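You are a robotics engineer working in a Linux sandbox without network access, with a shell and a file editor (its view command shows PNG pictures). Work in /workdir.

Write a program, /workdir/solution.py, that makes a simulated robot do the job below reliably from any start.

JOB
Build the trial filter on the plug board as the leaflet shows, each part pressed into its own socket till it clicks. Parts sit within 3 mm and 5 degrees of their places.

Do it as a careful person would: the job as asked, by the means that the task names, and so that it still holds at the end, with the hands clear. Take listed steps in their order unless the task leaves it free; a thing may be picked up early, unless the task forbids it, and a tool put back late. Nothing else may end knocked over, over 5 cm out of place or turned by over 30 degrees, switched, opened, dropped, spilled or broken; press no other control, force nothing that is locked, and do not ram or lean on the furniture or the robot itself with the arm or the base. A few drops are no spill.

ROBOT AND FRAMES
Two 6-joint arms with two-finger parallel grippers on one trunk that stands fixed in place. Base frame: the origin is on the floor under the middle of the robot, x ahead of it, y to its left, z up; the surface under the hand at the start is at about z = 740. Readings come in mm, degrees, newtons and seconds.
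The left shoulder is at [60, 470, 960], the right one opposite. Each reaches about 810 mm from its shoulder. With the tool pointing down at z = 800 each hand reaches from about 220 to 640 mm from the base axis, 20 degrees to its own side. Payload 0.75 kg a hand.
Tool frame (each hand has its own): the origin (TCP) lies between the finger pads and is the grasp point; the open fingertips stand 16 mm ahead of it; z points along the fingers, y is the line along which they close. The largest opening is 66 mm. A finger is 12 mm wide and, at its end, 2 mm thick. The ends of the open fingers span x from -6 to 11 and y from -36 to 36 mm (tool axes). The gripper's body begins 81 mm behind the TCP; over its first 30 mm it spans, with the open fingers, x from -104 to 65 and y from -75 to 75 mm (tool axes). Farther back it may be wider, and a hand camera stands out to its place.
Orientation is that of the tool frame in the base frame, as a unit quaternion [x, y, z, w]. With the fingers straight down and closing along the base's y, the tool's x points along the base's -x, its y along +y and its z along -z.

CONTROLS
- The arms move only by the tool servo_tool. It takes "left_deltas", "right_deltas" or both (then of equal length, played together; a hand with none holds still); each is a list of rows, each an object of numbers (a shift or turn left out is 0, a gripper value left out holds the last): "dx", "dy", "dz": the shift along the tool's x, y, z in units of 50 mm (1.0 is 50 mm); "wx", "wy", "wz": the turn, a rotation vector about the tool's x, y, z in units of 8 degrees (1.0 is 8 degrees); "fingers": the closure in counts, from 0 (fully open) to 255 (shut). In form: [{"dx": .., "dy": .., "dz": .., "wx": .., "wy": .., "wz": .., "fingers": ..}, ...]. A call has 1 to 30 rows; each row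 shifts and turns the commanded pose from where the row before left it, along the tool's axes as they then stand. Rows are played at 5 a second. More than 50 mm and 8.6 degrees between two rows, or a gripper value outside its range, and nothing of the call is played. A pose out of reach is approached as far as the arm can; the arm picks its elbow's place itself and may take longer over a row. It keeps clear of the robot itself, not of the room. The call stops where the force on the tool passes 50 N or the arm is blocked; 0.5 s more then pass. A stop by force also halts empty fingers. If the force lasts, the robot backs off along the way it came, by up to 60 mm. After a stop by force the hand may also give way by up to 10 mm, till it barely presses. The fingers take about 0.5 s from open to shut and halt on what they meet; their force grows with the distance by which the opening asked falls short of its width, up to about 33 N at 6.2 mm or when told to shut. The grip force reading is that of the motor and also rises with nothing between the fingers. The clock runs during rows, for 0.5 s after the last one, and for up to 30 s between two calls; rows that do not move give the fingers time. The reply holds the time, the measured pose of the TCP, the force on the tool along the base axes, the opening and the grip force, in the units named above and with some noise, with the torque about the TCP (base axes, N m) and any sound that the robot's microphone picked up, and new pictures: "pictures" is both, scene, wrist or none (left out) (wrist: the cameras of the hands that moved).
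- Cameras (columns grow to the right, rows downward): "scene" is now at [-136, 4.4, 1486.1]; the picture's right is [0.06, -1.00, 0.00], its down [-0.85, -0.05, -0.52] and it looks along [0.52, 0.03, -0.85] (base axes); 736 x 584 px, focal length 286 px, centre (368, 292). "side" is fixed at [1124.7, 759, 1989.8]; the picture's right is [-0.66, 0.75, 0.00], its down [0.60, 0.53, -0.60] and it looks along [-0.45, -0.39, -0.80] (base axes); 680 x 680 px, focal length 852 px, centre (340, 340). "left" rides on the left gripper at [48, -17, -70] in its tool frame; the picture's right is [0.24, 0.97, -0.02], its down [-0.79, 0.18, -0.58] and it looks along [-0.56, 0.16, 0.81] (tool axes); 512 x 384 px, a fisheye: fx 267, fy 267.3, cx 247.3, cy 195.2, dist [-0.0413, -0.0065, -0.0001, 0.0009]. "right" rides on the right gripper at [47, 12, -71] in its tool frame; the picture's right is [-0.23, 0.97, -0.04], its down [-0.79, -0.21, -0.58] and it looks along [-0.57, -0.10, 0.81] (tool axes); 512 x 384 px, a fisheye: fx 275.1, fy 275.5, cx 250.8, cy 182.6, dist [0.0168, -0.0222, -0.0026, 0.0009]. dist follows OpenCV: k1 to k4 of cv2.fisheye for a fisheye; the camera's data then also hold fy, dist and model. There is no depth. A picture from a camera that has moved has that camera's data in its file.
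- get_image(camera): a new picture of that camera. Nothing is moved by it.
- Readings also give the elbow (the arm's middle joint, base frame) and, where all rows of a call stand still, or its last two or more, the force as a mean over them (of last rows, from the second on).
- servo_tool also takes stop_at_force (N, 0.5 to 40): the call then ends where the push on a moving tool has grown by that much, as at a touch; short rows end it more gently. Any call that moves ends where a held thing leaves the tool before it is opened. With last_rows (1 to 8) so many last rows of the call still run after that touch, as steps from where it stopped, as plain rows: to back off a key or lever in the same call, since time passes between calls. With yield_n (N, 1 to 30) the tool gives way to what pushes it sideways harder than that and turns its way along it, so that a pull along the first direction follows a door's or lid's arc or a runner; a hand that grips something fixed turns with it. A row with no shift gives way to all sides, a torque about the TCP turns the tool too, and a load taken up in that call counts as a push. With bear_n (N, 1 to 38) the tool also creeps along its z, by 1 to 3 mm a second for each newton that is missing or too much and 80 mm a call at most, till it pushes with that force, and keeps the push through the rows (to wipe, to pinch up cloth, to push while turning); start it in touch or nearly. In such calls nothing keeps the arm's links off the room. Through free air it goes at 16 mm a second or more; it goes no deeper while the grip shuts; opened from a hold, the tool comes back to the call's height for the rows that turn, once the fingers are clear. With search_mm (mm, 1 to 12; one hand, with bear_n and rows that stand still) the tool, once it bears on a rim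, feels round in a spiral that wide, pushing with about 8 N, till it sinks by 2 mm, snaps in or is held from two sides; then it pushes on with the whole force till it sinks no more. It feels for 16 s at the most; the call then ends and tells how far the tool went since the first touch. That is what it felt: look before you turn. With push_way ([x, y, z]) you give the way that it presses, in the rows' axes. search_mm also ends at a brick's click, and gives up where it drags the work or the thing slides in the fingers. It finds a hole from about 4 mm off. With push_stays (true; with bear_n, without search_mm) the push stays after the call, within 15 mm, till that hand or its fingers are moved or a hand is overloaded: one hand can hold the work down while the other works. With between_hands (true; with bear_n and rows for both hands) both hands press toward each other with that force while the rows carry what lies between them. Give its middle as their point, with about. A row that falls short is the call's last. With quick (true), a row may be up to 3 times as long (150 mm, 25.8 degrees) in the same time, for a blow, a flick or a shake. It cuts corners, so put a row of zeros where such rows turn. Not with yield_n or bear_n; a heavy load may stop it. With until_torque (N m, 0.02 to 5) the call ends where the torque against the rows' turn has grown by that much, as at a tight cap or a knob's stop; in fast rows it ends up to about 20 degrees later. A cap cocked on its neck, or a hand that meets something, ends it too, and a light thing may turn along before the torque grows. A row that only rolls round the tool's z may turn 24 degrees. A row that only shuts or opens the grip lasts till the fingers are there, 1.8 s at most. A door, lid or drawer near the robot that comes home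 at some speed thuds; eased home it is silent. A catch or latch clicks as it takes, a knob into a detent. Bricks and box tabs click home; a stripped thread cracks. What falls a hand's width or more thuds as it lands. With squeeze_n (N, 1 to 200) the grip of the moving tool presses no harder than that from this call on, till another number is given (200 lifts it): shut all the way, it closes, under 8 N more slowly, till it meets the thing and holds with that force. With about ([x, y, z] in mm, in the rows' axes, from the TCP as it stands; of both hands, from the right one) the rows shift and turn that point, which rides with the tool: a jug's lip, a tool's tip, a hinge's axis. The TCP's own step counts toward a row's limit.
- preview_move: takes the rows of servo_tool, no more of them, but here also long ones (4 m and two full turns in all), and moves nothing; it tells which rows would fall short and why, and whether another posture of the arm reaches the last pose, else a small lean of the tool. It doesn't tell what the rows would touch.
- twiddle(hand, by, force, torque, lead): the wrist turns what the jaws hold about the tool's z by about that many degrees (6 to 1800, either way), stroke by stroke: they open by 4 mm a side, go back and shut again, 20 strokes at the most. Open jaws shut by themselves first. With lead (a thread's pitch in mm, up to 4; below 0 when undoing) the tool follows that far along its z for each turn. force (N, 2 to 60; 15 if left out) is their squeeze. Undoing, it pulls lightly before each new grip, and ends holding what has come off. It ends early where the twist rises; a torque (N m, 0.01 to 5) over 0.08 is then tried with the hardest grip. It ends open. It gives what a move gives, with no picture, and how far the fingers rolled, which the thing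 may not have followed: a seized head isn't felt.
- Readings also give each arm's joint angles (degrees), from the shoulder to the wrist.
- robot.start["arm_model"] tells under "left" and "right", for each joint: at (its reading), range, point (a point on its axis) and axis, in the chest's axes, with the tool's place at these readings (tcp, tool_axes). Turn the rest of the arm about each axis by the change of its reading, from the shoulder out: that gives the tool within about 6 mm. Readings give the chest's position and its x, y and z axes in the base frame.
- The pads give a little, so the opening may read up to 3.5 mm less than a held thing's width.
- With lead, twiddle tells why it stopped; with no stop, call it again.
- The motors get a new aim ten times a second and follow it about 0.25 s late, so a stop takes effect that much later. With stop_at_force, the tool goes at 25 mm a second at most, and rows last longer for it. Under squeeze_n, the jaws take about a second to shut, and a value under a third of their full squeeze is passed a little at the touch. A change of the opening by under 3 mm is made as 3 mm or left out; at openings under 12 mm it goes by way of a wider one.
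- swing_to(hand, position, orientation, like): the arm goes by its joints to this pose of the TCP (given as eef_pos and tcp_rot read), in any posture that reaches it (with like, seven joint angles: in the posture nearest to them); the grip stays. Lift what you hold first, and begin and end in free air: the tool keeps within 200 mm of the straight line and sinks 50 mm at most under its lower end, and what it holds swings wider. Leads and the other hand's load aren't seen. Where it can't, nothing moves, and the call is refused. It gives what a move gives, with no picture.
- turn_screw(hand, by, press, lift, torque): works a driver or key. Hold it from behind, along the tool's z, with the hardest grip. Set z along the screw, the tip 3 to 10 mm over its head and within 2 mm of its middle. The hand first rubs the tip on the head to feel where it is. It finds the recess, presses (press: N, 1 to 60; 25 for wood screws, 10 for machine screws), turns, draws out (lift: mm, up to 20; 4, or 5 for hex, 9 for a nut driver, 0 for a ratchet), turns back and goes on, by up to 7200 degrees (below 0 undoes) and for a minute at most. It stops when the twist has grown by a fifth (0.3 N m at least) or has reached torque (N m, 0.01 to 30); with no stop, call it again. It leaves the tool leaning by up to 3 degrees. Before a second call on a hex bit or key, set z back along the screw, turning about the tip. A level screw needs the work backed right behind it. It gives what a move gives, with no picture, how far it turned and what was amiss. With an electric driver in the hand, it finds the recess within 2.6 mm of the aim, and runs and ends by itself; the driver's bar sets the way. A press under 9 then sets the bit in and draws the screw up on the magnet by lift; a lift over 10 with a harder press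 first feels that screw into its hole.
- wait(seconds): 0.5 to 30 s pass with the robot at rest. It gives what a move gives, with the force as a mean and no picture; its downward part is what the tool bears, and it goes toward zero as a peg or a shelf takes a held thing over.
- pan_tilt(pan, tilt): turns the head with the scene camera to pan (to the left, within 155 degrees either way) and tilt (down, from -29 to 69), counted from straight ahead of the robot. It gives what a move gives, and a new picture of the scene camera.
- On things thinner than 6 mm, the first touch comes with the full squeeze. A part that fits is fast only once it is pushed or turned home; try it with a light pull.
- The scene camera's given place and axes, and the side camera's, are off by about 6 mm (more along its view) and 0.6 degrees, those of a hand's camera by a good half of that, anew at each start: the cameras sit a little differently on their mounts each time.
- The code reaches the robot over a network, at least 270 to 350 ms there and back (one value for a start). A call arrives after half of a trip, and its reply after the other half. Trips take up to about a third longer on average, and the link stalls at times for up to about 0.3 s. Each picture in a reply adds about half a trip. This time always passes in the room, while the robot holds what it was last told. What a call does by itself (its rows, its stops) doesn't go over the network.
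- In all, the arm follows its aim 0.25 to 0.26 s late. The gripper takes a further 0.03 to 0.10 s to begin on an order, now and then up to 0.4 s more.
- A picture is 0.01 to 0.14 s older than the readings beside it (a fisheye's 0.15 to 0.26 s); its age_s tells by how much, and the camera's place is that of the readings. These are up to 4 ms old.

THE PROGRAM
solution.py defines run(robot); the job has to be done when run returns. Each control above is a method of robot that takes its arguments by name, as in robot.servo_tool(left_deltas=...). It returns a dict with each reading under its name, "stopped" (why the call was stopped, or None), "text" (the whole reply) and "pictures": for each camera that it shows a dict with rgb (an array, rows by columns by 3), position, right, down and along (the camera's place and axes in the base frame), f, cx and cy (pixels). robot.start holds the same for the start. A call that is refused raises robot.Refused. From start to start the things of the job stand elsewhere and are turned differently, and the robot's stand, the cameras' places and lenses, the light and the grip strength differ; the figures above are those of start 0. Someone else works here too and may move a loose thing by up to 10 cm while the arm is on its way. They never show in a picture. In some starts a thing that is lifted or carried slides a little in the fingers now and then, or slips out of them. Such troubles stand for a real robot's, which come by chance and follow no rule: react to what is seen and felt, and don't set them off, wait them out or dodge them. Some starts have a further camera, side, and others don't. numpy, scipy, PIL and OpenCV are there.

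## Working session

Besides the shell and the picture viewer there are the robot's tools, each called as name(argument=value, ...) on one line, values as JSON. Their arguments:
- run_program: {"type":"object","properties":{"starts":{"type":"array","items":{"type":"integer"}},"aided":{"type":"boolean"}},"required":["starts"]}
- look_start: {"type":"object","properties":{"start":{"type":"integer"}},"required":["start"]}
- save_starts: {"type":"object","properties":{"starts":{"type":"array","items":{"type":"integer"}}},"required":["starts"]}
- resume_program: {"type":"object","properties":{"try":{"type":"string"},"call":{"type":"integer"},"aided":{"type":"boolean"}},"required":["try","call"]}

Start 0 reads:
time: 0.0
left_eef_pos: [331.3, 124.9, 1045.1]
left_tcp_rot: [0.001, 1.0, 0.005, -0.004]
left_ft_force: [-0.5, 0.2, -0.5]
left_moment: [0.03, 0.03, -0.03]
left_finger_gap: 65.9
left_grasp_force: 0.1
left_joint angles: [51.8, 16.5, 0.0, 70.9, 0.1, 93.5, 51.6]
left_elbow: [147.9, 357.9, 1231.2]
right_eef_pos: [366.6, -200.8, 1018.9]
right_tcp_rot: [-0.001, 1.0, -0.004, -0.004]
right_ft_force: [0.0, 0.9, 0.1]
right_moment: [-0.01, -0.02, 0.04]
right_finger_gap: 65.9
right_grasp_force: 0.0
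right_joint angles: [41.3, 10.2, 0.0, 84.7, 0.0, 85.8, 41.2]
right_elbow: [144.1, -396.1, 1244.8]
chest position: [0.1, -0.1, 960.1]
chest axes: [[1.0, 0.0, 0.0], [0.0, 1.0, 0.0], [0.0, 0.0, 1.0]]
head pan, tilt: [3.5, 58.7]
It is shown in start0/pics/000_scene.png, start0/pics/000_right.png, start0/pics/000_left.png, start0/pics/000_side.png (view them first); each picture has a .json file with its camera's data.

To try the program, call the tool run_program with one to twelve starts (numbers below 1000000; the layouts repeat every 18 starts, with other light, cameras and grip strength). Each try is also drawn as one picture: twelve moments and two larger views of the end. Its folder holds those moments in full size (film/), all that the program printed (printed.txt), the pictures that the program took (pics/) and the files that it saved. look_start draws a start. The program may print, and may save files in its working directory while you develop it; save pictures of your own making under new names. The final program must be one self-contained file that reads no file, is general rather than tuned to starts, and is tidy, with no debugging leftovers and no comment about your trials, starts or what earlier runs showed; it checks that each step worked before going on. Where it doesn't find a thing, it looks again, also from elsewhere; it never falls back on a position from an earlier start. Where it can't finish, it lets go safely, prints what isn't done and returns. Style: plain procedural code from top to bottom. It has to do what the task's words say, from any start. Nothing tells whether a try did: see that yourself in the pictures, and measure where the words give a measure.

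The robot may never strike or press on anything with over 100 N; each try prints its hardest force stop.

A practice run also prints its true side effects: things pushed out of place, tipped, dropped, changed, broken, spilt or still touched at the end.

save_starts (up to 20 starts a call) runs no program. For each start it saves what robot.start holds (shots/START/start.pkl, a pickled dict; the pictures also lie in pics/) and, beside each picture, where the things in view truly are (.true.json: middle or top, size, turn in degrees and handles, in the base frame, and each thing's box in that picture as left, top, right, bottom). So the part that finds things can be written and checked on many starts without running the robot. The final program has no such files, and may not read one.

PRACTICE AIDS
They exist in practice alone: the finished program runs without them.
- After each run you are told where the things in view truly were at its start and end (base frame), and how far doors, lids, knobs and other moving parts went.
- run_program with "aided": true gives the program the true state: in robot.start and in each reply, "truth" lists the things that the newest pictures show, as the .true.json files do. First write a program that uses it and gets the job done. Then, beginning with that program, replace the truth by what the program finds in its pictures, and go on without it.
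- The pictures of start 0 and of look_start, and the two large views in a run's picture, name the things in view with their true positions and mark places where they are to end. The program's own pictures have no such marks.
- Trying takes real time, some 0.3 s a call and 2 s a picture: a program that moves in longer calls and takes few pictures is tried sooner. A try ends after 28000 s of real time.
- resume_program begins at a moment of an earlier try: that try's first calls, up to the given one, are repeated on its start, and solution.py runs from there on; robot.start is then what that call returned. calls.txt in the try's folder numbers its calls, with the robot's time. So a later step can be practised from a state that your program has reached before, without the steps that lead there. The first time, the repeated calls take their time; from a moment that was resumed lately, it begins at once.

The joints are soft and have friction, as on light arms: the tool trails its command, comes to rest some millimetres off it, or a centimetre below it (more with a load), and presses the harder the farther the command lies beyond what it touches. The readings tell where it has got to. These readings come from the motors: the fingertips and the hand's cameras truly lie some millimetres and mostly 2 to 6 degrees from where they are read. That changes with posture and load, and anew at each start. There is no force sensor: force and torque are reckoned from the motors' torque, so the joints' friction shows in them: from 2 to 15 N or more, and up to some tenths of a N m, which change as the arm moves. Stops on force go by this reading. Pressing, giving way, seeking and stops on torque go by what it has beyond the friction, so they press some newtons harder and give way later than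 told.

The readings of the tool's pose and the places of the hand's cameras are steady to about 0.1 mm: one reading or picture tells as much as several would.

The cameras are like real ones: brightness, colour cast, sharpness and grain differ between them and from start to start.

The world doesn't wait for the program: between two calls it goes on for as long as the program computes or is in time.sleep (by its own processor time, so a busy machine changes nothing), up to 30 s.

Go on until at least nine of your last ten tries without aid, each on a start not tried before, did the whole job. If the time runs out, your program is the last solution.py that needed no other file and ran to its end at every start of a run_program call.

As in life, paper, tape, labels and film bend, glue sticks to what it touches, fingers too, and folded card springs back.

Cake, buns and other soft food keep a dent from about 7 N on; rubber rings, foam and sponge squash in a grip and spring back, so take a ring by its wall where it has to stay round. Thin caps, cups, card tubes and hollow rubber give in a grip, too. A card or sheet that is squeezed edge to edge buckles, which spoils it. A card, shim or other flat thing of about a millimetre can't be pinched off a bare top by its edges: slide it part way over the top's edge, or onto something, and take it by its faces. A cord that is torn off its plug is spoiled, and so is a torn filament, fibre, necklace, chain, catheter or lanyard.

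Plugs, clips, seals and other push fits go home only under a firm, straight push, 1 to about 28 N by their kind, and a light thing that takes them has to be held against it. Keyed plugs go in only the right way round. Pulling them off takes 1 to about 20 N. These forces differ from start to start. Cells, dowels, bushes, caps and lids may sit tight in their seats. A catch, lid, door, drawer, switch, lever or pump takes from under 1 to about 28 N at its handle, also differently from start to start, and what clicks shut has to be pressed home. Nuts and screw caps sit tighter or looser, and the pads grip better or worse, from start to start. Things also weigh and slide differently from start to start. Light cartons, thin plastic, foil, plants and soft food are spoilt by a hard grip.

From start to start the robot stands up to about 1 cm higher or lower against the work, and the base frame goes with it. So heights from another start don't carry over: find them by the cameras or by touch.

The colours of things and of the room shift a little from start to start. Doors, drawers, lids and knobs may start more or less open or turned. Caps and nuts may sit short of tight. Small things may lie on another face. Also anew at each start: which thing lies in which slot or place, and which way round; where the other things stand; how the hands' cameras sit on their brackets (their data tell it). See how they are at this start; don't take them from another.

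```bash
cd /workdir && ls -laR . | head -60 && for f in start0/pics/*.json; do echo $f; cat $f; echo; done; nproc; free -g; python3 -c "import cv2, scipy, numpy; print(cv2.__version__, scipy.__version__, numpy.__version__)"
```

```text
.:
total 16
drwxr-xr-x  4 agent agent 4096 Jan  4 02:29 .
drwxr-xr-x 22 root  root  4096 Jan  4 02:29 ..
drwxr-xr-x  2 agent agent 4096 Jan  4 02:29 pics
drwxr-xr-x  3 agent agent 4096 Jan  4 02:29 start0

./pics:
total 8
drwxr-xr-x 2 agent agent 4096 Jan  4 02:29 .
drwxr-xr-x 4 agent agent 4096 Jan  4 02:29 ..

./start0:
total 12
drwxr-xr-x 3 agent agent 4096 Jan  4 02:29 .
drwxr-xr-x 4 agent agent 4096 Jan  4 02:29 ..
drwxr-xr-x 2 agent agent 4096 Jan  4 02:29 pics

./start0/pics:
total 1844
drwxr-xr-x 2 agent agent   4096 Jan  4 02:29 .
drwxr-xr-x 3 agent agent   4096 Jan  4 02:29 ..
-rw-r--r-- 1 agent agent    272 Jan  1  1970 000_left.json
-rw-r--r-- 1 agent agent 283871 Jan  1  1970 000_left.png
-rw-r--r-- 1 agent agent    274 Jan  1  1970 000_right.json
-rw-r--r-- 1 agent agent 242648 Jan  1  1970 000_right.png
-rw-r--r-- 1 agent agent    195 Jan  1  1970 000_scene.json
-rw-r--r-- 1 agent agent 710431 Jan  1  1970 000_scene.png
-rw-r--r-- 1 agent agent    196 Jan  1  1970 000_side.json
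-rw-r--r-- 1 agent agent 614875 Jan  1  1970 000_side.png
start0/pics/000_left.json
{"position": [284.4, 107.4, 1115.5], "right": [-0.2364, 0.971, 0.0369], "down": [0.7976, 0.1723, 0.578], "along": [0.5548, 0.1661, -0.8152], "f": 267.0, "cx": 247.3, "cy": 195.2, "fy": 267.3, "dist": [-0.0413, -0.0065, -0.0001, 0.0009], "model": "fisheye", "age_s": 0.242}
start0/pics/000_right.json
{"position": [320.4, -188.0, 1090.0], "right": [0.2275, 0.9734, 0.028], "down": [0.7925, -0.2018, 0.5756], "along": [0.5659, -0.1087, -0.8173], "f": 275.1, "cx": 250.8, "cy": 182.6, "fy": 275.5, "dist": [0.0168, -0.0222, -0.0026, 0.0009], "model": "fisheye", "age_s": 0.175}
start0/pics/000_scene.json
{"position": [-136.0, 4.4, 1486.1], "right": [0.0613, -0.9981, 0.0], "down": [-0.8528, -0.0524, -0.5197], "along": [0.5187, 0.0319, -0.8544], "f": 285.6, "cx": 368.0, "cy": 292.0, "age_s": 0.089}
start0/pics/000_side.json
{"position": [1124.7, 759.0, 1989.8], "right": [-0.6619, 0.7495, 0.0], "down": [0.6023, 0.5319, -0.5952], "along": [-0.4461, -0.394, -0.8036], "f": 851.7, "cx": 340.0, "cy": 340.0, "age_s": 0.095}
2
               total        used        free      shared  buff/cache   available
Mem:               3           0           3           0           0           3
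Swap:              0           0           0
4.12.0 1.16.1 2.3.5
```

View /workdir/start0/pics/000_scene.png

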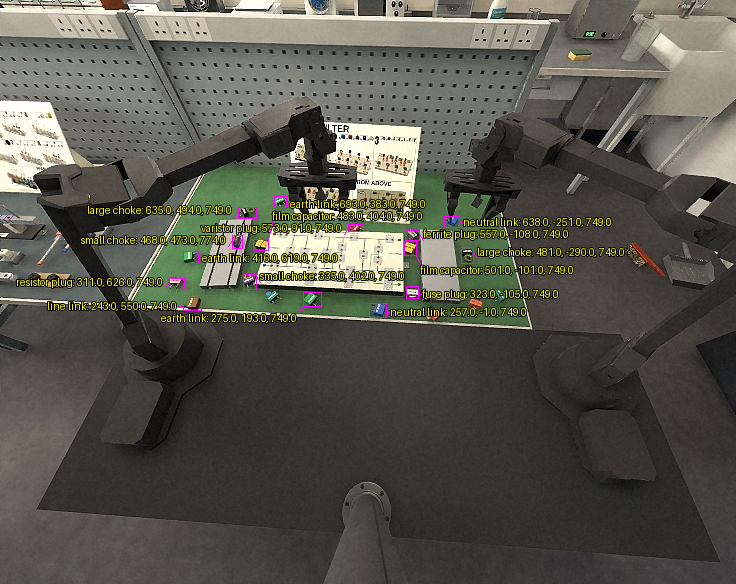

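View /workdir/start0/pics/000_right.png

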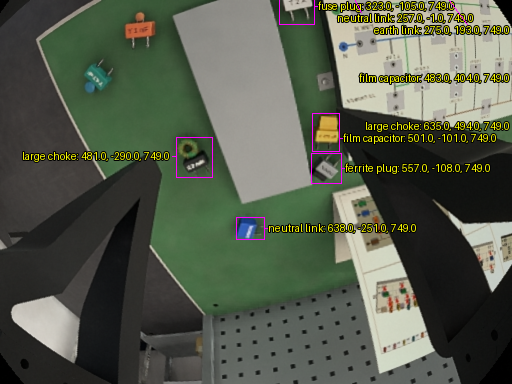

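View /workdir/start0/pics/000_left.png

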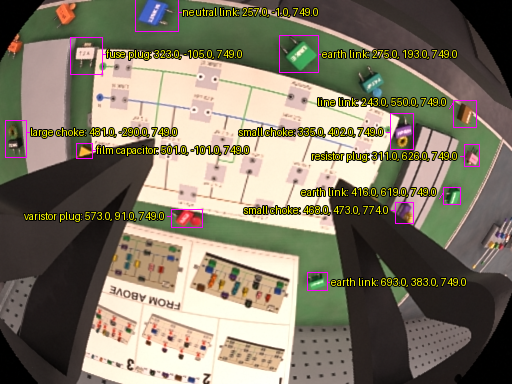

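View /workdir/start0/pics/000_side.png

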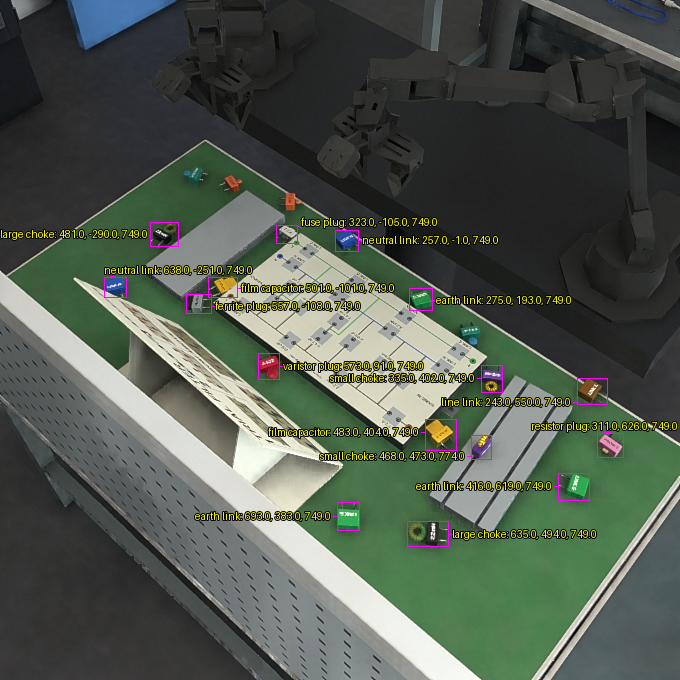

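save_starts(starts=[0,1,2,3,4,5,6,7,8,9,10,11,12,13,14,15,16,17])

```text
shots/0: start.pkl, pics/000_scene.true.json, pics/000_right.true.json, pics/000_left.true.json, pics/000_side.true.json
shots/1: start.pkl, pics/000_scene.true.json, pics/000_right.true.json, pics/000_left.true.json, pics/000_side.true.json
shots/2: start.pkl, pics/000_scene.true.json, pics/000_right.true.json, pics/000_left.true.json, pics/000_side.true.json
shots/3: start.pkl, pics/000_scene.true.json, pics/000_right.true.json, pics/000_left.true.json, pics/000_side.true.json
shots/4: start.pkl, pics/000_scene.true.json, pics/000_right.true.json, pics/000_left.true.json, pics/000_side.true.json
shots/5: start.pkl, pics/000_scene.true.json, pics/000_right.true.json, pics/000_left.true.json, pics/000_side.true.json
shots/6: start.pkl, pics/000_scene.true.json, pics/000_right.true.json, pics/000_left.true.json, pics/000_side.true.json
shots/7: start.pkl, pics/000_scene.true.json, pics/000_right.true.json, pics/000_left.true.json, pics/000_side.true.json
shots/8: start.pkl, pics/000_scene.true.json, pics/000_right.true.json, pics/000_left.true.json, pics/000_side.true.json
shots/9: start.pkl, pics/000_scene.true.json, pics/000_right.true.json, pics/000_left.true.json, pics/000_side.true.json
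shots/10: start.pkl, pics/000_scene.true.json, pics/000_right.true.json, pics/000_left.true.json, pics/000_side.true.json
shots/11: start.pkl, pics/000_scene.true.json, pics/000_right.true.json, pics/000_left.true.json, pics/000_side.true.json
shots/12: start.pkl, pics/000_scene.true.json, pics/000_right.true.json, pics/000_left.true.json, pics/000_side.true.json
shots/13: start.pkl, pics/000_scene.true.json, pics/000_right.true.json, pics/000_left.true.json, pics/000_side.true.json
shots/14: start.pkl, pics/000_scene.true.json, pics/000_right.true.json, pics/000_left.true.json, pics/000_side.true.json
shots/15: start.pkl, pics/000_scene.true.json, pics/000_right.true.json, pics/000_left.true.json, pics/000_side.true.json
shots/16: start.pkl, pics/000_scene.true.json, pics/000_right.true.json, pics/000_left.true.json, pics/000_side.true.json
shots/17: start.pkl, pics/000_scene.true.json, pics/000_right.true.json, pics/000_left.true.json, pics/000_side.true.json
```

```bash
cd /workdir && ls shots/0 shots/0/pics; cat shots/0/pics/000_side.true.json; echo; python3 -c "
import pickle
d=pickle.load(open('shots/0/start.pkl','rb'))
for k,v in d.items():
    if k!='pictures': print(k, ':', v)
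for k,v in d['pictures'].items():
    print(k,{a:(b if a!='rgb' else b.shape) for a,b in v.items()})
"
```

```text
shots/0:
pics
start.pkl

shots/0/pics:
000_left.json
000_left.png
000_left.true.json
000_right.json
000_right.png
000_right.true.json
000_scene.json
000_scene.png
000_scene.true.json
000_side.json
000_side.png
000_side.true.json
{"time_s": 0.0, "things": [{"name": "fuse plug", "centre": [323.0, -105.0, 749.0], "size": [34.0, 17.0, 40.0], "yaw": -90.0, "tilt": 90, "foot_top_z": [740.0, 757.0], "box": [276, 225, 297, 243]}, {"name": "large choke", "centre": [481.0, -290.0, 749.0], "size": [34.0, 17.0, 64.0], "yaw": -82.0, "tilt": 90, "foot_top_z": [740.0, 758.0], "box": [150, 222, 178, 246]}, {"name": "small choke", "centre": [335.0, 402.0, 749.0], "size": [34.0, 17.0, 55.0], "yaw": 122.0, "tilt": 90, "foot_top_z": [740.0, 758.0], "box": [481, 365, 502, 392]}, {"name": "line link", "centre": [243.0, 550.0, 749.0], "size": [34.0, 17.0, 43.0], "yaw": 3.0, "tilt": 90, "foot_top_z": [740.0, 757.0], "box": [577, 378, 607, 404]}, {"name": "neutral link", "centre": [638.0, -251.0, 749.0], "size": [34.0, 17.0, 43.0], "yaw": -30.0, "tilt": 90, "foot_top_z": [740.0, 757.0], "box": [104, 277, 126, 297]}, {"name": "large choke", "centre": [635.0, 494.0, 749.0], "size": [34.0, 17.0, 64.0], "yaw": 34.0, "tilt": 90, "foot_top_z": [740.0, 758.0], "box": [407, 521, 448, 546]}, {"name": "small choke", "centre": [468.0, 473.0, 774.0], "size": [34.0, 17.0, 55.0], "yaw": -179.0, "tilt": 0, "foot_top_z": [746.0, 802.0], "box": [471, 435, 491, 459]}, {"name": "neutral link", "centre": [257.0, -1.0, 749.0], "size": [34.0, 17.0, 43.0], "yaw": -14.0, "tilt": 90, "foot_top_z": [740.0, 757.0], "box": [335, 230, 358, 251]}, {"name": "earth link", "centre": [693.0, 383.0, 749.0], "size":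 [34.0, 17.0, 43.0], "yaw": 128.0, "tilt": 90, "foot_top_z": [740.0, 757.0], "box": [337, 502, 359, 530]}, {"name": "ferrite plug", "centre": [557.0, -108.0, 749.0], "size": [34.0, 17.0, 45.0], "yaw": 38.0, "tilt": 90, "foot_top_z": [740.0, 757.0], "box": [186, 294, 211, 313]}, {"name": "earth link", "centre": [275.0, 193.0, 749.0], "size": [34.0, 17.0, 43.0], "yaw": 151.0, "tilt": 90, "foot_top_z": [740.0, 757.0], "box": [409, 288, 432, 310]}, {"name": "earth link", "centre": [416.0, 619.0, 749.0], "size": [34.0, 17.0, 43.0], "yaw": -162.0, "tilt": 90, "foot_top_z": [740.0, 757.0], "box": [558, 473, 589, 500]}, {"name": "varistor plug", "centre": [573.0, 91.0, 749.0], "size": [34.0, 17.0, 55.0], "yaw": 155.0, "tilt": 90, "foot_top_z": [740.0, 757.0], "box": [258, 353, 279, 379]}, {"name": "resistor plug", "centre": [311.0, 626.0, 749.0], "size": [34.0, 17.0, 40.0], "yaw": 89.0, "tilt": 90, "foot_top_z": [740.0, 757.0], "box": [597, 433, 623, 457]}, {"name": "film capacitor", "centre": [501.0, -101.0, 749.0], "size": [34.0, 17.0, 52.0], "yaw": -108.0, "tilt": 90, "foot_top_z": [740.0, 758.0], "box": [208, 277, 237, 297]}, {"name": "film capacitor", "centre": [483.0, 404.0, 749.0], "size": [34.0, 17.0, 52.0], "yaw": -11.0, "tilt": 90, "foot_top_z": [740.0, 758.0], "box": [425, 419, 456, 450]}]}
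stopped : None
text : time: 0.0
left_eef_pos: [331.3, 124.9, 1045.1]
left_tcp_rot: [0.001, 1.0, 0.005, -0.004]
left_ft_force: [-0.5, 0.2, -0.5]
left_moment: [0.03, 0.03, -0.03]
left_finger_gap: 65.9
left_grasp_force: 0.1
left_joint angles: [51.8, 16.5, 0.0, 70.9, 0.1, 93.5, 51.6]
left_elbow: [147.9, 357.9, 1231.2]
right_eef_pos: [366.6, -200.8, 1018.9]
right_tcp_rot: [-0.001, 1.0, -0.004, -0.004]
right_ft_force: [0.0, 0.9, 0.1]
right_moment: [-0.01, -0.02, 0.04]
right_finger_gap: 65.9
right_grasp_force: 0.0
right_joint angles: [41.3, 10.2, 0.0, 84.7, 0.0, 85.8, 41.2]
right_elbow: [144.1, -396.1, 1244.8]
chest position: [0.1, -0.1, 960.1]
chest axes: [[1.0, 0.0, 0.0], [0.0, 1.0, 0.0], [0.0, 0.0, 1.0]]
head pan, tilt: [3.5, 58.7]
time : 0.0
left_eef_pos : [331.3, 124.9, 1045.1]
left_tcp_rot : [0.001, 1.0, 0.005, -0.004]
left_ft_force : [-0.5, 0.2, -0.5]
left_moment : [0.03, 0.03, -0.03]
left_finger_gap : 65.9
left_grasp_force : 0.1
left_joint angles : [51.8, 16.5, 0.0, 70.9, 0.1, 93.5, 51.6]
left_elbow : [147.9, 357.9, 1231.2]
right_eef_pos : [366.6, -200.8, 1018.9]
right_tcp_rot : [-0.001, 1.0, -0.004, -0.004]
right_ft_force : [0.0, 0.9, 0.1]
right_moment : [-0.01, -0.02, 0.04]
right_finger_gap : 65.9
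right_grasp_force : 0.0
right_joint angles : [41.3, 10.2, 0.0, 84.7, 0.0, 85.8, 41.2]
right_elbow : [144.1, -396.1, 1244.8]
chest position : [0.1, -0.1, 960.1]
chest axes : [[1.0, 0.0, 0.0], [0.0, 1.0, 0.0], [0.0, 0.0, 1.0]]
head pan, tilt : [3.5, 58.7]
arm_model : {'left': {'at': [51.8, 16.48, 0.0, 70.88, 0.08, 93.49, 51.64], 'range': [[-175.0, 175.0], [-104.0, 70.0], [0.0, 0.0], [2.0, 178.0], [-175.0, 175.0], [-105.0, 126.0], [-175.0, 175.0]], 'point': [[60.0, 470.0, -48.1], [60.0, 470.0, 0.0], [60.0, 470.0, 0.0], [148.0, 358.3, 270.8], [271.5, 201.3, 280.0], [333.3, 122.8, 284.6], [332.2, 123.9, 179.8]], 'axis': [[0.0, 0.0, -1.0], [0.7858, 0.6185, 0.0], [0.0, 0.0, 0.0], [0.7858, 0.6185, 0.0], [-0.6178, 0.785, -0.046], [0.7858, 0.6184, -0.0014], [0.0103, -0.0109, 0.9999]], 'slides': [False, False, False, False, False, False, False], 'tcp': [331.3, 124.9, 84.9], 'tool_axes': [[-1.0, 0.0019, 0.0095], [0.002, 0.9999, 0.0108], [-0.0095, 0.0109, -0.9999]]}, 'right': {'at': [41.28, 10.25, 0.0, 84.71, -0.04, 85.81, 41.16], 'range': [[-175.0, 175.0], [-104.0, 70.0], [0.0, 0.0], [2.0, 178.0], [-175.0, 175.0], [-105.0, 126.0], [-175.0, 175.0]], 'point': [[60.0, -470.0, -48.0], [60.0, -470.0, 0.0], [60.0, -470.0, 0.0], [144.2, -396.1, 284.6], [293.9, -264.7, 267.3], [368.8, -199.0, 258.7], [367.8, -199.9, 153.9]], 'axis': [[0.0, 0.0, 1.0], [-0.6597, 0.7515, 0.0], [0.0, 0.0, 0.0], [-0.6597, 0.7515, 0.0], [0.7487, 0.6572, -0.0865], [-0.6597, 0.7515, -0.0007], [-0.0096, -0.0094, -0.9999]], 'slides': [False, False, False, False, False, False, False], 'tcp': [366.9, -200.8, 58.9], 'tool_axes': [[-1.0, -0.0013, 0.0088], [-0.0014, 1.0, -0.0093], [-0.0088, -0.0093, -0.9999]]}}
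scene {'position': array([-136. ,    4.4, 1486.1]), 'right': array([ 0.0613, -0.9981,  0.    ]), 'down': array([-0.8528, -0.0524, -0.5197]), 'along': array([ 0.5187,  0.0319, -0.8544]), 'f': 285.6, 'cx': 368.0, 'cy': 292.0, 'age_s': 0.089, 'rgb': (584, 736, 3)}
right {'position': array([ 320.4, -188. , 1090. ]), 'right': array([0.2275, 0.9734, 0.028 ]), 'down': array([ 0.7925, -0.2018,  0.5756]), 'along': array([ 0.5659, -0.1087, -0.8173]), 'f': 275.1, 'cx': 250.8, 'cy': 182.6, 'fy': 275.5, 'dist': array([ 0.0168, -0.0222, -0.0026,  0.0009]), 'model': 'fisheye', 'age_s': 0.175, 'rgb': (384, 512, 3)}
left {'position': array([ 284.4,  107.4, 1115.5]), 'right': array([-0.2364,  0.971 ,  0.0369]), 'down': array([0.7976, 0.1723, 0.578 ]), 'along': array([ 0.5548,  0.1661, -0.8152]), 'f': 267.0, 'cx': 247.3, 'cy': 195.2, 'fy': 267.3, 'dist': array([-0.0413, -0.0065, -0.0001,  0.0009]), 'model': 'fisheye', 'age_s': 0.242, 'rgb': (384, 512, 3)}
side {'position': array([1124.7,  759. , 1989.8]), 'right': array([-0.6619,  0.7495,  0.    ]), 'down': array([ 0.6023,  0.5319, -0.5952]), 'along': array([-0.4461, -0.394 , -0.8036]), 'f': 851.7, 'cx': 340.0, 'cy': 340.0, 'age_s': 0.095, 'rgb': (680, 680, 3)}
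```

```bash
cd /workdir && cat > dump.py <<'E'
import json,glob
for s in range(18):
    th={}
    for f in glob.glob(f'shots/{s}/pics/*.true.json'):
        d=json.load(open(f))
        for k in d:
            if k not in('time_s','things'): print('extra',k,d[k])
        for t in d['things']:
            th[(t['name'],tuple(t.get('centre',t.get('top',[]))))]=t
    print('START',s,len(th))
    for k in sorted(th):
        t=th[k]; print('   ',{a:b for a,b in t.items() if a!='box'}.values())
E
python3 dump.py | sed 's/dict_values//' | head -120
```

```text
START 0 16
    (['earth link', [275.0, 193.0, 749.0], [34.0, 17.0, 43.0], 151.0, 90, [740.0, 757.0]])
    (['earth link', [416.0, 619.0, 749.0], [34.0, 17.0, 43.0], -162.0, 90, [740.0, 757.0]])
    (['earth link', [693.0, 383.0, 749.0], [34.0, 17.0, 43.0], 128.0, 90, [740.0, 757.0]])
    (['ferrite plug', [557.0, -108.0, 749.0], [34.0, 17.0, 45.0], 38.0, 90, [740.0, 757.0]])
    (['film capacitor', [483.0, 404.0, 749.0], [34.0, 17.0, 52.0], -11.0, 90, [740.0, 758.0]])
    (['film capacitor', [501.0, -101.0, 749.0], [34.0, 17.0, 52.0], -108.0, 90, [740.0, 758.0]])
    (['fuse plug', [323.0, -105.0, 749.0], [34.0, 17.0, 40.0], -90.0, 90, [740.0, 757.0]])
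    (['large choke', [481.0, -290.0, 749.0], [34.0, 17.0, 64.0], -82.0, 90, [740.0, 758.0]])
    (['large choke', [635.0, 494.0, 749.0], [34.0, 17.0, 64.0], 34.0, 90, [740.0, 758.0]])
    (['line link', [243.0, 550.0, 749.0], [34.0, 17.0, 43.0], 3.0, 90, [740.0, 757.0]])
    (['neutral link', [257.0, -1.0, 749.0], [34.0, 17.0, 43.0], -14.0, 90, [740.0, 757.0]])
    (['neutral link', [638.0, -251.0, 749.0], [34.0, 17.0, 43.0], -30.0, 90, [740.0, 757.0]])
    (['resistor plug', [311.0, 626.0, 749.0], [34.0, 17.0, 40.0], 89.0, 90, [740.0, 757.0]])
    (['small choke', [335.0, 402.0, 749.0], [34.0, 17.0, 55.0], 122.0, 90, [740.0, 758.0]])
    (['small choke', [468.0, 473.0, 774.0], [34.0, 17.0, 55.0], -179.0, 0, [746.0, 802.0]])
    (['varistor plug', [573.0, 91.0, 749.0], [34.0, 17.0, 55.0], 155.0, 90, [740.0, 757.0]])
START 1 16
    (['earth link', [298.0, 260.0, 756.0], [34.0, 17.0, 43.0], 84.0, 90, [747.0, 764.0]])
    (['earth link', [354.0, 504.0, 756.0], [34.0, 17.0, 43.0], -119.0, 90, [747.0, 764.0]])
    (['earth link', [591.0, 330.0, 756.0], [34.0, 17.0, 43.0], 123.0, 90, [747.0, 764.0]])
    (['ferrite plug', [612.0, -146.0, 756.0], [34.0, 17.0, 45.0], -71.0, 90, [747.0, 764.0]])
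    (['film capacitor', [233.0, 285.0, 756.0], [34.0, 17.0, 52.0], 167.0, 90, [747.0, 764.0]])
    (['film capacitor', [287.0, -311.0, 756.0], [34.0, 17.0, 52.0], 11.0, 90, [747.0, 764.0]])
    (['fuse plug', [522.0, -448.0, 756.0], [34.0, 17.0, 40.0], 65.0, 90, [747.0, 764.0]])
    (['large choke', [560.0, 247.0, 756.0], [34.0, 17.0, 64.0], -10.0, 90, [747.0, 764.0]])
    (['large choke', [693.0, -242.0, 756.0], [34.0, 17.0, 64.0], -5.0, 90, [747.0, 764.0]])
    (['line link', [604.0, 51.0, 756.0], [34.0, 17.0, 43.0], 78.0, 90, [747.0, 764.0]])
    (['neutral link', [333.0, -251.0, 756.0], [34.0, 17.0, 43.0], -164.0, 90, [747.0, 764.0]])
    (['neutral link', [372.0, -306.0, 775.0], [34.0, 17.0, 43.0], -174.0, 0, [753.0, 796.0]])
    (['resistor plug', [420.0, 481.0, 756.0], [34.0, 17.0, 40.0], 5.0, 90, [747.0, 764.0]])
    (['small choke', [527.0, 440.0, 756.0], [34.0, 17.0, 55.0], -133.0, 90, [747.0, 764.0]])
    (['small choke', [680.0, 361.0, 756.0], [34.0, 17.0, 55.0], 72.0, 90, [747.0, 764.0]])
    (['varistor plug', [604.0, -62.0, 756.0], [34.0, 17.0, 55.0], -84.0, 90, [747.0, 764.0]])
START 2 16
    (['earth link', [328.0, 476.0, 758.0], [34.0, 17.0, 43.0], -11.0, 90, [750.0, 767.0]])
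    (['earth link', [446.0, 230.0, 758.0], [34.0, 17.0, 43.0], 120.0, 90, [750.0, 767.0]])
    (['earth link', [567.0, 201.0, 758.0], [34.0, 17.0, 43.0], -1.0, 90, [750.0, 767.0]])
    (['ferrite plug', [272.0, 3.0, 758.0], [34.0, 17.0, 45.0], 171.0, 90, [750.0, 767.0]])
    (['film capacitor', [252.0, 135.0, 758.0], [34.0, 17.0, 52.0], -131.0, 90, [750.0, 767.0]])
    (['film capacitor', [398.0, -281.0, 760.0], [34.0, 17.0, 52.0], 3.0, 99, [747.0, 773.0]])
    (['fuse plug', [304.0, -514.0, 758.0], [34.0, 17.0, 40.0], 157.0, 90, [750.0, 767.0]])
    (['large choke', [263.0, -338.0, 758.0], [34.0, 17.0, 64.0], -1.0, 90, [750.0, 767.0]])
    (['large choke', [368.0, 398.0, 758.0], [34.0, 17.0, 64.0], -105.0, 90, [750.0, 767.0]])
    (['line link', [623.0, 356.0, 758.0], [34.0, 17.0, 43.0], 2.0, 90, [750.0, 767.0]])
    (['neutral link', [476.0, -278.0, 758.0], [34.0, 17.0, 43.0], -75.0, 90, [750.0, 767.0]])
    (['neutral link', [674.0, -411.0, 758.0], [34.0, 17.0, 43.0], -149.0, 90, [750.0, 767.0]])
    (['resistor plug', [482.0, 456.0, 758.0], [34.0, 17.0, 40.0], -139.0, 90, [750.0, 767.0]])
    (['small choke', [330.0, 229.0, 758.0], [34.0, 17.0, 55.0], -72.0, 90, [750.0, 767.0]])
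    (['small choke', [688.0, 399.0, 758.0], [34.0, 17.0, 55.0], -118.0, 90, [750.0, 767.0]])
    (['varistor plug', [384.0, -451.0, 758.0], [34.0, 17.0, 55.0], -117.0, 90, [750.0, 767.0]])
START 3 16
    (['earth link', [332.0, 505.0, 758.0], [34.0, 17.0, 43.0], 37.0, 90, [749.0, 766.0]])
    (['earth link', [605.0, 216.0, 758.0], [34.0, 17.0, 43.0], -120.0, 90, [749.0, 766.0]])
    (['earth link', [726.0, 273.0, 758.0], [34.0, 17.0, 43.0], 66.0, 90, [749.0, 766.0]])
    (['ferrite plug', [298.0, -40.0, 758.0], [34.0, 17.0, 45.0], -8.0, 90, [749.0, 766.0]])
    (['film capacitor', [296.0, -126.0, 758.0], [34.0, 17.0, 52.0], 11.0, 90, [749.0, 766.0]])
    (['film capacitor', [528.0, 279.0, 758.0], [34.0, 17.0, 52.0], -94.0, 90, [749.0, 766.0]])
    (['fuse plug', [280.0, -262.0, 758.0], [34.0, 17.0, 40.0], 177.0, 90, [749.0, 766.0]])
    (['large choke', [285.0, 412.0, 758.0], [34.0, 17.0, 64.0], -156.0, 90, [749.0, 766.0]])
    (['large choke', [458.0, -400.0, 758.0], [34.0, 17.0, 64.0], 99.0, 90, [749.0, 766.0]])
    (['line link', [295.0, 288.0, 758.0], [34.0, 17.0, 43.0], -17.0, 90, [749.0, 766.0]])
    (['neutral link', [621.0, -422.0, 758.0], [34.0, 17.0, 43.0], 13.0, 90, [749.0, 766.0]])
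    (['neutral link', [651.0, -264.0, 758.0], [34.0, 17.0, 43.0], 147.0, 90, [749.0, 766.0]])
    (['resistor plug', [700.0, 406.0, 758.0], [34.0, 17.0, 40.0], -102.0, 90, [749.0, 766.0]])
    (['small choke', [296.0, 223.0, 758.0], [34.0, 17.0, 55.0], -47.0, 90, [749.0, 766.0]])
    (['small choke', [300.0, 154.0, 758.0], [34.0, 17.0, 55.0], 161.0, 90, [749.0, 766.0]])
    (['varistor plug', [412.0, -235.0, 758.0], [34.0, 17.0, 55.0], 74.0, 90, [749.0, 766.0]])
START 4 16
    (['earth link', [254.0, 186.0, 753.0], [34.0, 17.0, 43.0], -92.0, 90, [744.0, 761.0]])
    (['earth link', [289.0, 412.0, 753.0], [34.0, 17.0, 43.0], -148.0, 90, [744.0, 761.0]])
    (['earth link', [480.0, 211.0, 753.0], [34.0, 17.0, 43.0], -73.0, 90, [744.0, 761.0]])
    (['ferrite plug', [441.0, -542.0, 753.0], [34.0, 17.0, 45.0], -125.0, 90, [744.0, 761.0]])
    (['film capacitor', [235.0, 131.0, 753.0], [34.0, 17.0, 52.0], -95.0, 90, [744.0, 761.0]])
    (['film capacitor', [617.0, -433.0, 753.0], [34.0, 17.0, 52.0], -11.0, 90, [744.0, 761.0]])
    (['fuse plug', [403.0, -298.0, 756.0], [34.0, 17.0, 40.0], -140.0, 74, [740.0, 772.0]])
    (['large choke', [213.0, -245.0, 753.0], [34.0, 17.0, 64.0], -102.0, 90, [744.0, 761.0]])
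    (['large choke', [390.0, 214.0, 753.0], [34.0, 17.0, 64.0], -105.0, 98, [740.0, 767.0]])
    (['line link', [652.0, 184.0, 753.0], [34.0, 17.0, 43.0], 13.0, 90, [744.0, 761.0]])
    (['neutral link', [240.0, -321.0, 753.0], [34.0, 17.0, 43.0], -160.0, 90, [744.0, 761.0]])
    (['neutral link', [312.0, -297.0, 753.0], [34.0, 17.0, 43.0], 17.0, 90, [744.0, 761.0]])
    (['resistor plug', [400.0, 399.0, 753.0], [34.0, 17.0, 40.0], 103.0, 90, [744.0, 761.0]])
    (['small choke', [645.0, 332.0, 753.0], [34.0, 17.0, 55.0], 120.0, 90, [744.0, 761.0]])
    (['small choke', [682.0, 400.0, 753.0], [34.0, 17.0, 55.0], -83.0, 90, [744.0, 761.0]])
    (['varistor plug', [416.0, -483.0, 753.0], [34.0, 17.0, 55.0], 22.0, 90, [744.0, 761.0]])
START 5 16
    (['earth link', [295.0, 349.0, 756.0], [34.0, 17.0, 43.0], 123.0, 90, [747.0, 764.0]])
    (['earth link', [334.0, 410.0, 775.0], [34.0, 17.0, 43.0], 4.0, 0, [753.0, 796.0]])
    (['earth link', [611.0, 544.0, 756.0], [34.0, 17.0, 43.0], -101.0, 90, [747.0, 764.0]])
    (['ferrite plug', [266.0, -258.0, 756.0], [34.0, 17.0, 45.0], -147.0, 90, [747.0, 764.0]])
    (['film capacitor', [371.0, 498.0, 756.0], [34.0, 17.0, 52.0], -108.0, 90, [747.0, 764.0]])
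    (['film capacitor', [528.0, -386.0, 756.0], [34.0, 17.0, 52.0], -82.0, 90, [747.0, 764.0]])
    (['fuse plug', [376.0, -187.0, 756.0], [34.0, 17.0, 40.0], -71.0, 90, [747.0, 764.0]])
    (['large choke', [677.0, -385.0, 756.0], [34.0, 17.0, 64.0], -49.0, 90, [747.0, 764.0]])
    (['large choke', [686.0, 377.0, 756.0], [34.0, 17.0, 64.0], 115.0, 90, [747.0, 764.0]])
    (['line link', [312.0, 556.0, 756.0], [34.0, 17.0, 43.0], -96.0, 90, [747.0, 764.0]])
    (['neutral link', [266.0, -326.0, 756.0], [34.0, 17.0, 43.0], -17.0, 90, [747.0, 764.0]])
    (['neutral link', [443.0, -193.0, 757.0], [34.0, 17.0, 43.0], -176.0, 77, [744.0, 770.0]])
    (['resistor plug', [294.0, 152.0, 756.0], [34.0, 17.0, 40.0], 74.0, 90, [747.0, 764.0]])
    (['small choke', [408.0, 569.0, 756.0], [34.0, 17.0, 55.0], 67.0, 90, [747.0, 764.0]])
    (['small choke', [498.0, 318.0, 756.0], [34.0, 17.0, 55.0], 71.0, 90, [747.0, 764.0]])
    (['varistor plug', [668.0, -225.0, 756.0], [34.0, 17.0, 55.0], 167.0, 90, [747.0, 764.0]])
START 6 16
    (['earth link', [380.0, 376.0, 748.0], [34.0, 17.0, 43.0], 62.0, 90, [740.0, 757.0]])
    (['earth link', [607.0, 552.0, 748.0], [34.0, 17.0, 43.0], -72.0, 90, [740.0, 757.0]])
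    (['earth link', [717.0, 400.0, 748.0], [34.0, 17.0, 43.0], -107.0, 90, [740.0, 757.0]])
    (['ferrite plug', [530.0, -323.0, 748.0], [34.0, 17.0, 45.0], -85.0, 90, [740.0, 757.0]])
    (['film capacitor', [306.0, 283.0, 748.0], [34.0, 17.0, 52.0], 106.0, 90, [740.0, 757.0]])
    (['film capacitor', [451.0, -343.0, 748.0], [34.0, 17.0, 52.0], 45.0, 90, [740.0, 757.0]])
    (['fuse plug', [310.0, -81.0, 748.0], [34.0, 17.0, 40.0], -175.0, 90, [740.0, 757.0]])
    (['large choke', [279.0, -234.0, 748.0], [34.0, 17.0, 64.0], 115.0, 90, [740.0, 757.0]])
    (['large choke', [557.0, 375.0, 748.0], [34.0, 17.0, 64.0], -111.0, 90, [740.0, 757.0]])
    (['line link', [519.0, 597.0, 748.0], [34.0, 17.0, 43.0], 26.0, 90, [740.0, 757.0]])
    (['neutral link', [313.0, -148.0, 748.0], [34.0, 17.0, 43.0], 134.0, 90, [740.0, 757.0]])
    (['neutral link', [601.0, -375.0, 748.0], [34.0, 17.0, 43.0], 107.0, 90, [740.0, 757.0]])
    (['resistor plug', [620.0, 265.0, 748.0], [34.0, 17.0, 40.0], 76.0, 90, [740.0, 757.0]])
    (['small choke', [319.0, 83.0, 748.0], [34.0, 17.0, 55.0], 25.0, 90, [740.0, 757.0]])
    (['small choke', [428.0, 577.0, 748.0], [34.0, 17.0, 55.0], 112.0, 90, [740.0, 757.0]])
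    (['varistor plug', [704.0, -193.0, 748.0], [34.0, 17.0, 55.0], -128.0, 90, [740.0, 757.0]])
START 7 16
```

```bash
cd /workdir && python3 -c "
import cv2,numpy as np
ims=[cv2.resize(cv2.imread(f'shots/{s}/pics/000_scene.png')[90:350,100:600],None,fx=1.3,fy=1.3,interpolation=cv2.INTER_CUBIC) for s in range(12)]
cv2.imwrite('m.png',np.vstack([np.hstack(ims[i*3:i*3+3]) for i in range(4)]))
"
```

```text
(no output)
```

View /workdir/m.png

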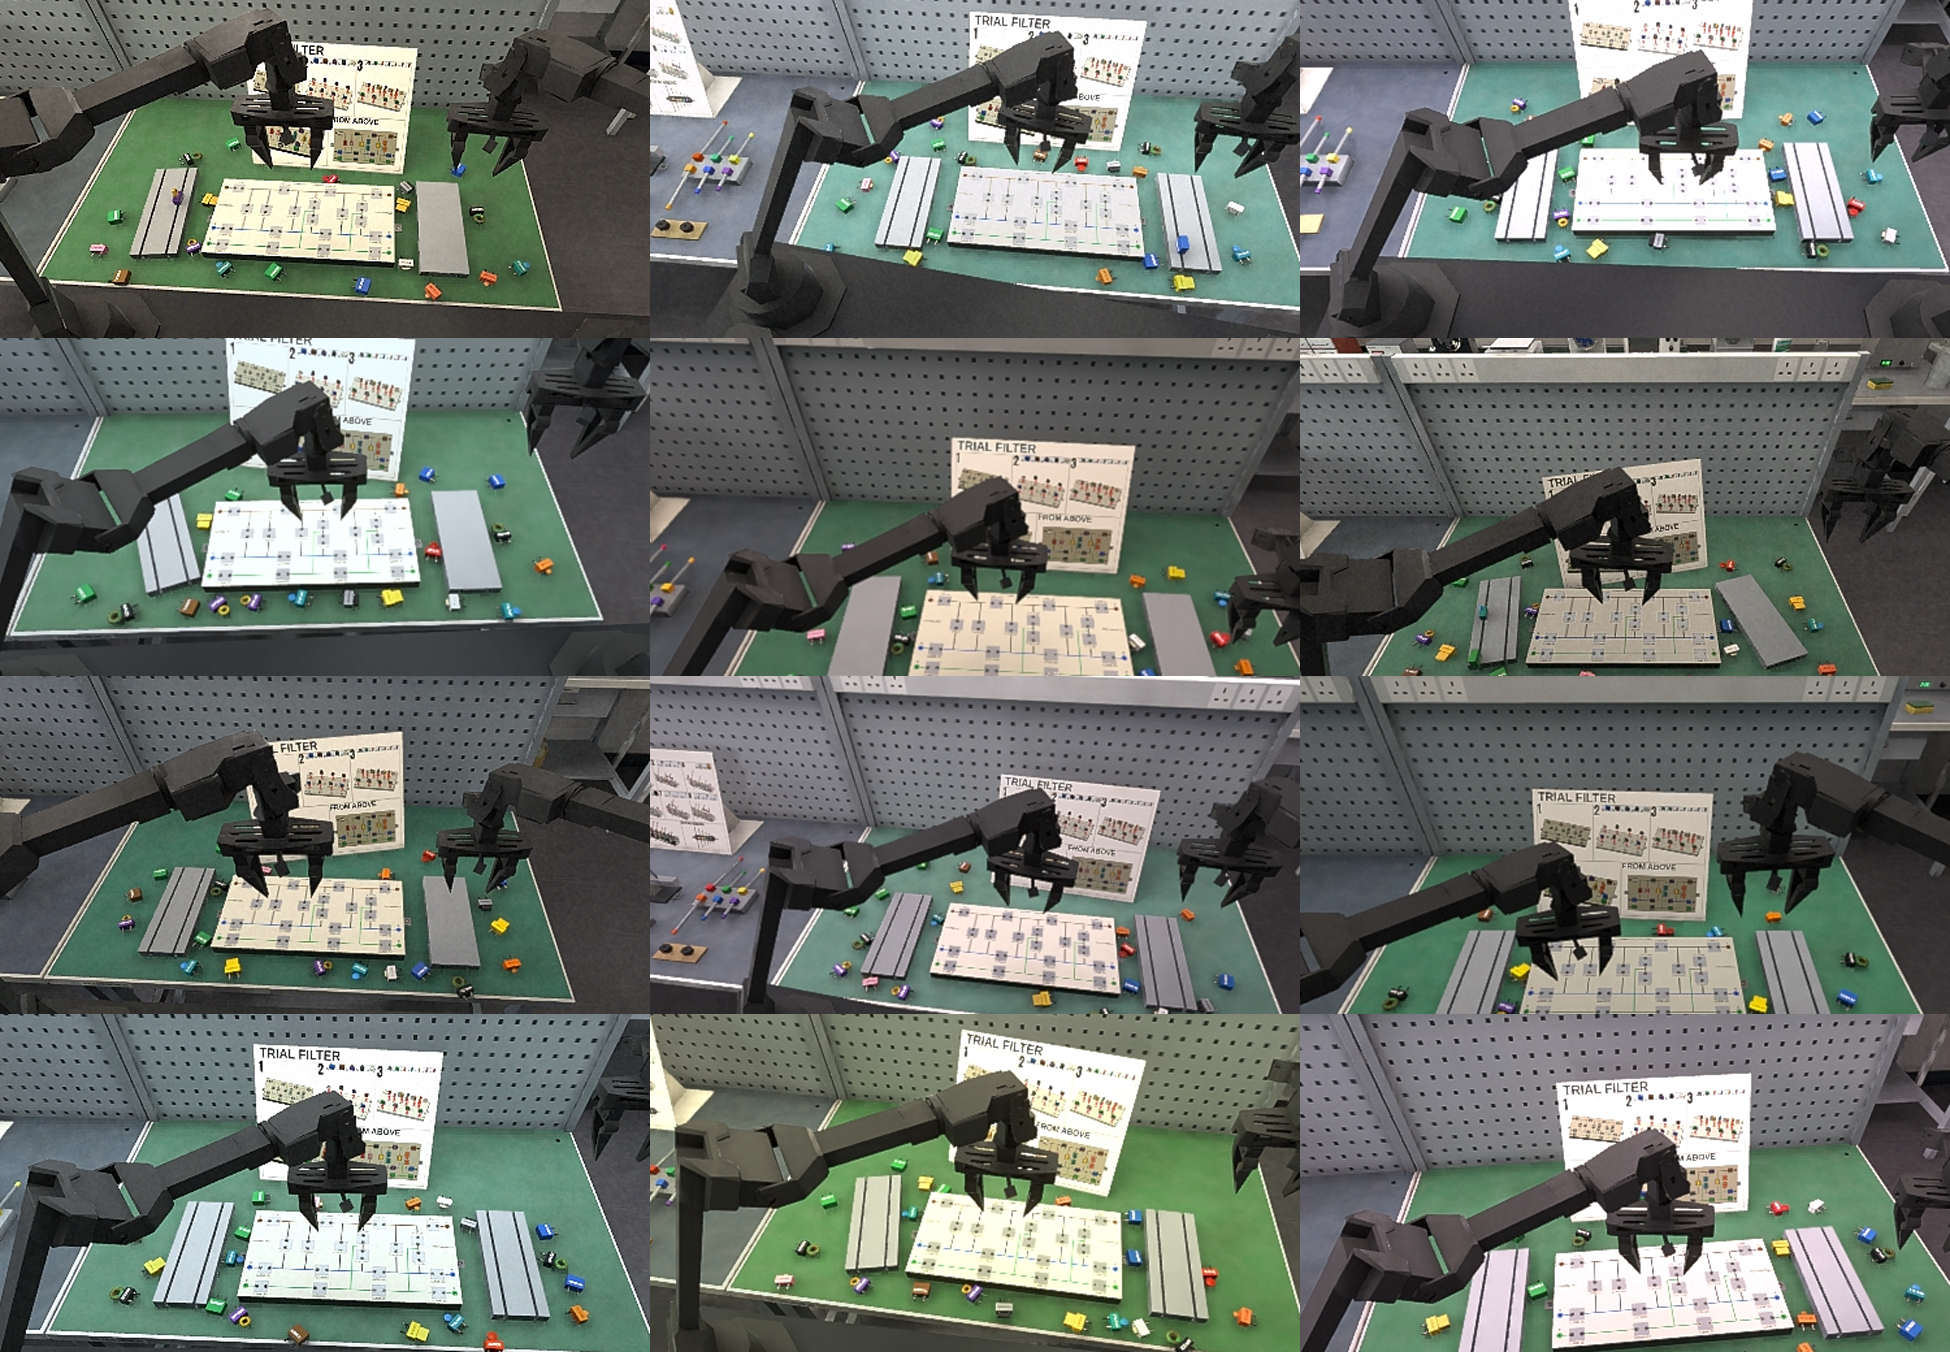

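```bash
cd /workdir && cat > solution.py <<'E'
import numpy as np, pickle, time
from scipy.spatial.transform import Rotation as Rot
def run(robot):
    log=[]
    s=robot.start
    print([m for m in dir(robot) if not m.startswith('_')])
    print(s.get('truth'))
    def camrel(h):
        p=s['pictures'][h]; R=Rot.from_quat(s[h+'_tcp_rot']).as_matrix()
        return R.T@np.array([p['right'],p['down'],p['along']]).T, R.T@(p['position']-np.array(s[h+'_eef_pos']))
    def look(h,pos,along,up):
        Rc,tc=camrel(h)
        z=np.array(along,float); z/=np.linalg.norm(z); y=-np.array(up,float); y-=z*(y@z); y/=np.linalg.norm(y)
        C=np.array([np.cross(y,z),y,z]).T
        R=C@Rc.T; p=np.array(pos)-R@tc
        try:
            r=robot.swing_to(hand=h,position=p.tolist(),orientation=Rot.from_matrix(R).as_quat().tolist())
        except robot.Refused as e:
            print('refused',e); return
        print(p.round(1),r['text'])
        robot.wait(seconds=0.5)
        r=robot.get_image(camera=h); print(r['text']); print(r.keys()); log.append(r)
        print(r.get('truth'))
    look('left',[480,200,1040],[1,0,-.7],[0,0,-1])
    look('left',[500,110,1050],[1,0,-.5],[0,0,-1])
    look('left',[500,0,1050],[1,0,-.5],[0,0,-1])
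    look('left',[490,30,930],[1,0,-.6],[0,0,-1])
    look('left',[490,220,930],[1,0,-.6],[0,0,-1])
    look('left',[400,150,1020],[.1,0,-1],[-1,0,0])
    for y in (290,150,10):
        for x in (370,470):
            look('left',[x-20,y,900],[.2,0,-1],[-1,0,0])
    r=robot.swing_to(hand='left',position=[200,750,1050],orientation=[0,1,0,0])
    r=robot.swing_to(hand='right',position=[200,-750,1050],orientation=[0,1,0,0])
    log.append(robot.get_image(camera='scene'))
    print(log[-1].get('truth'))
    pickle.dump(log,open('log.pkl','wb'))
E
```

```text
(no output)
```

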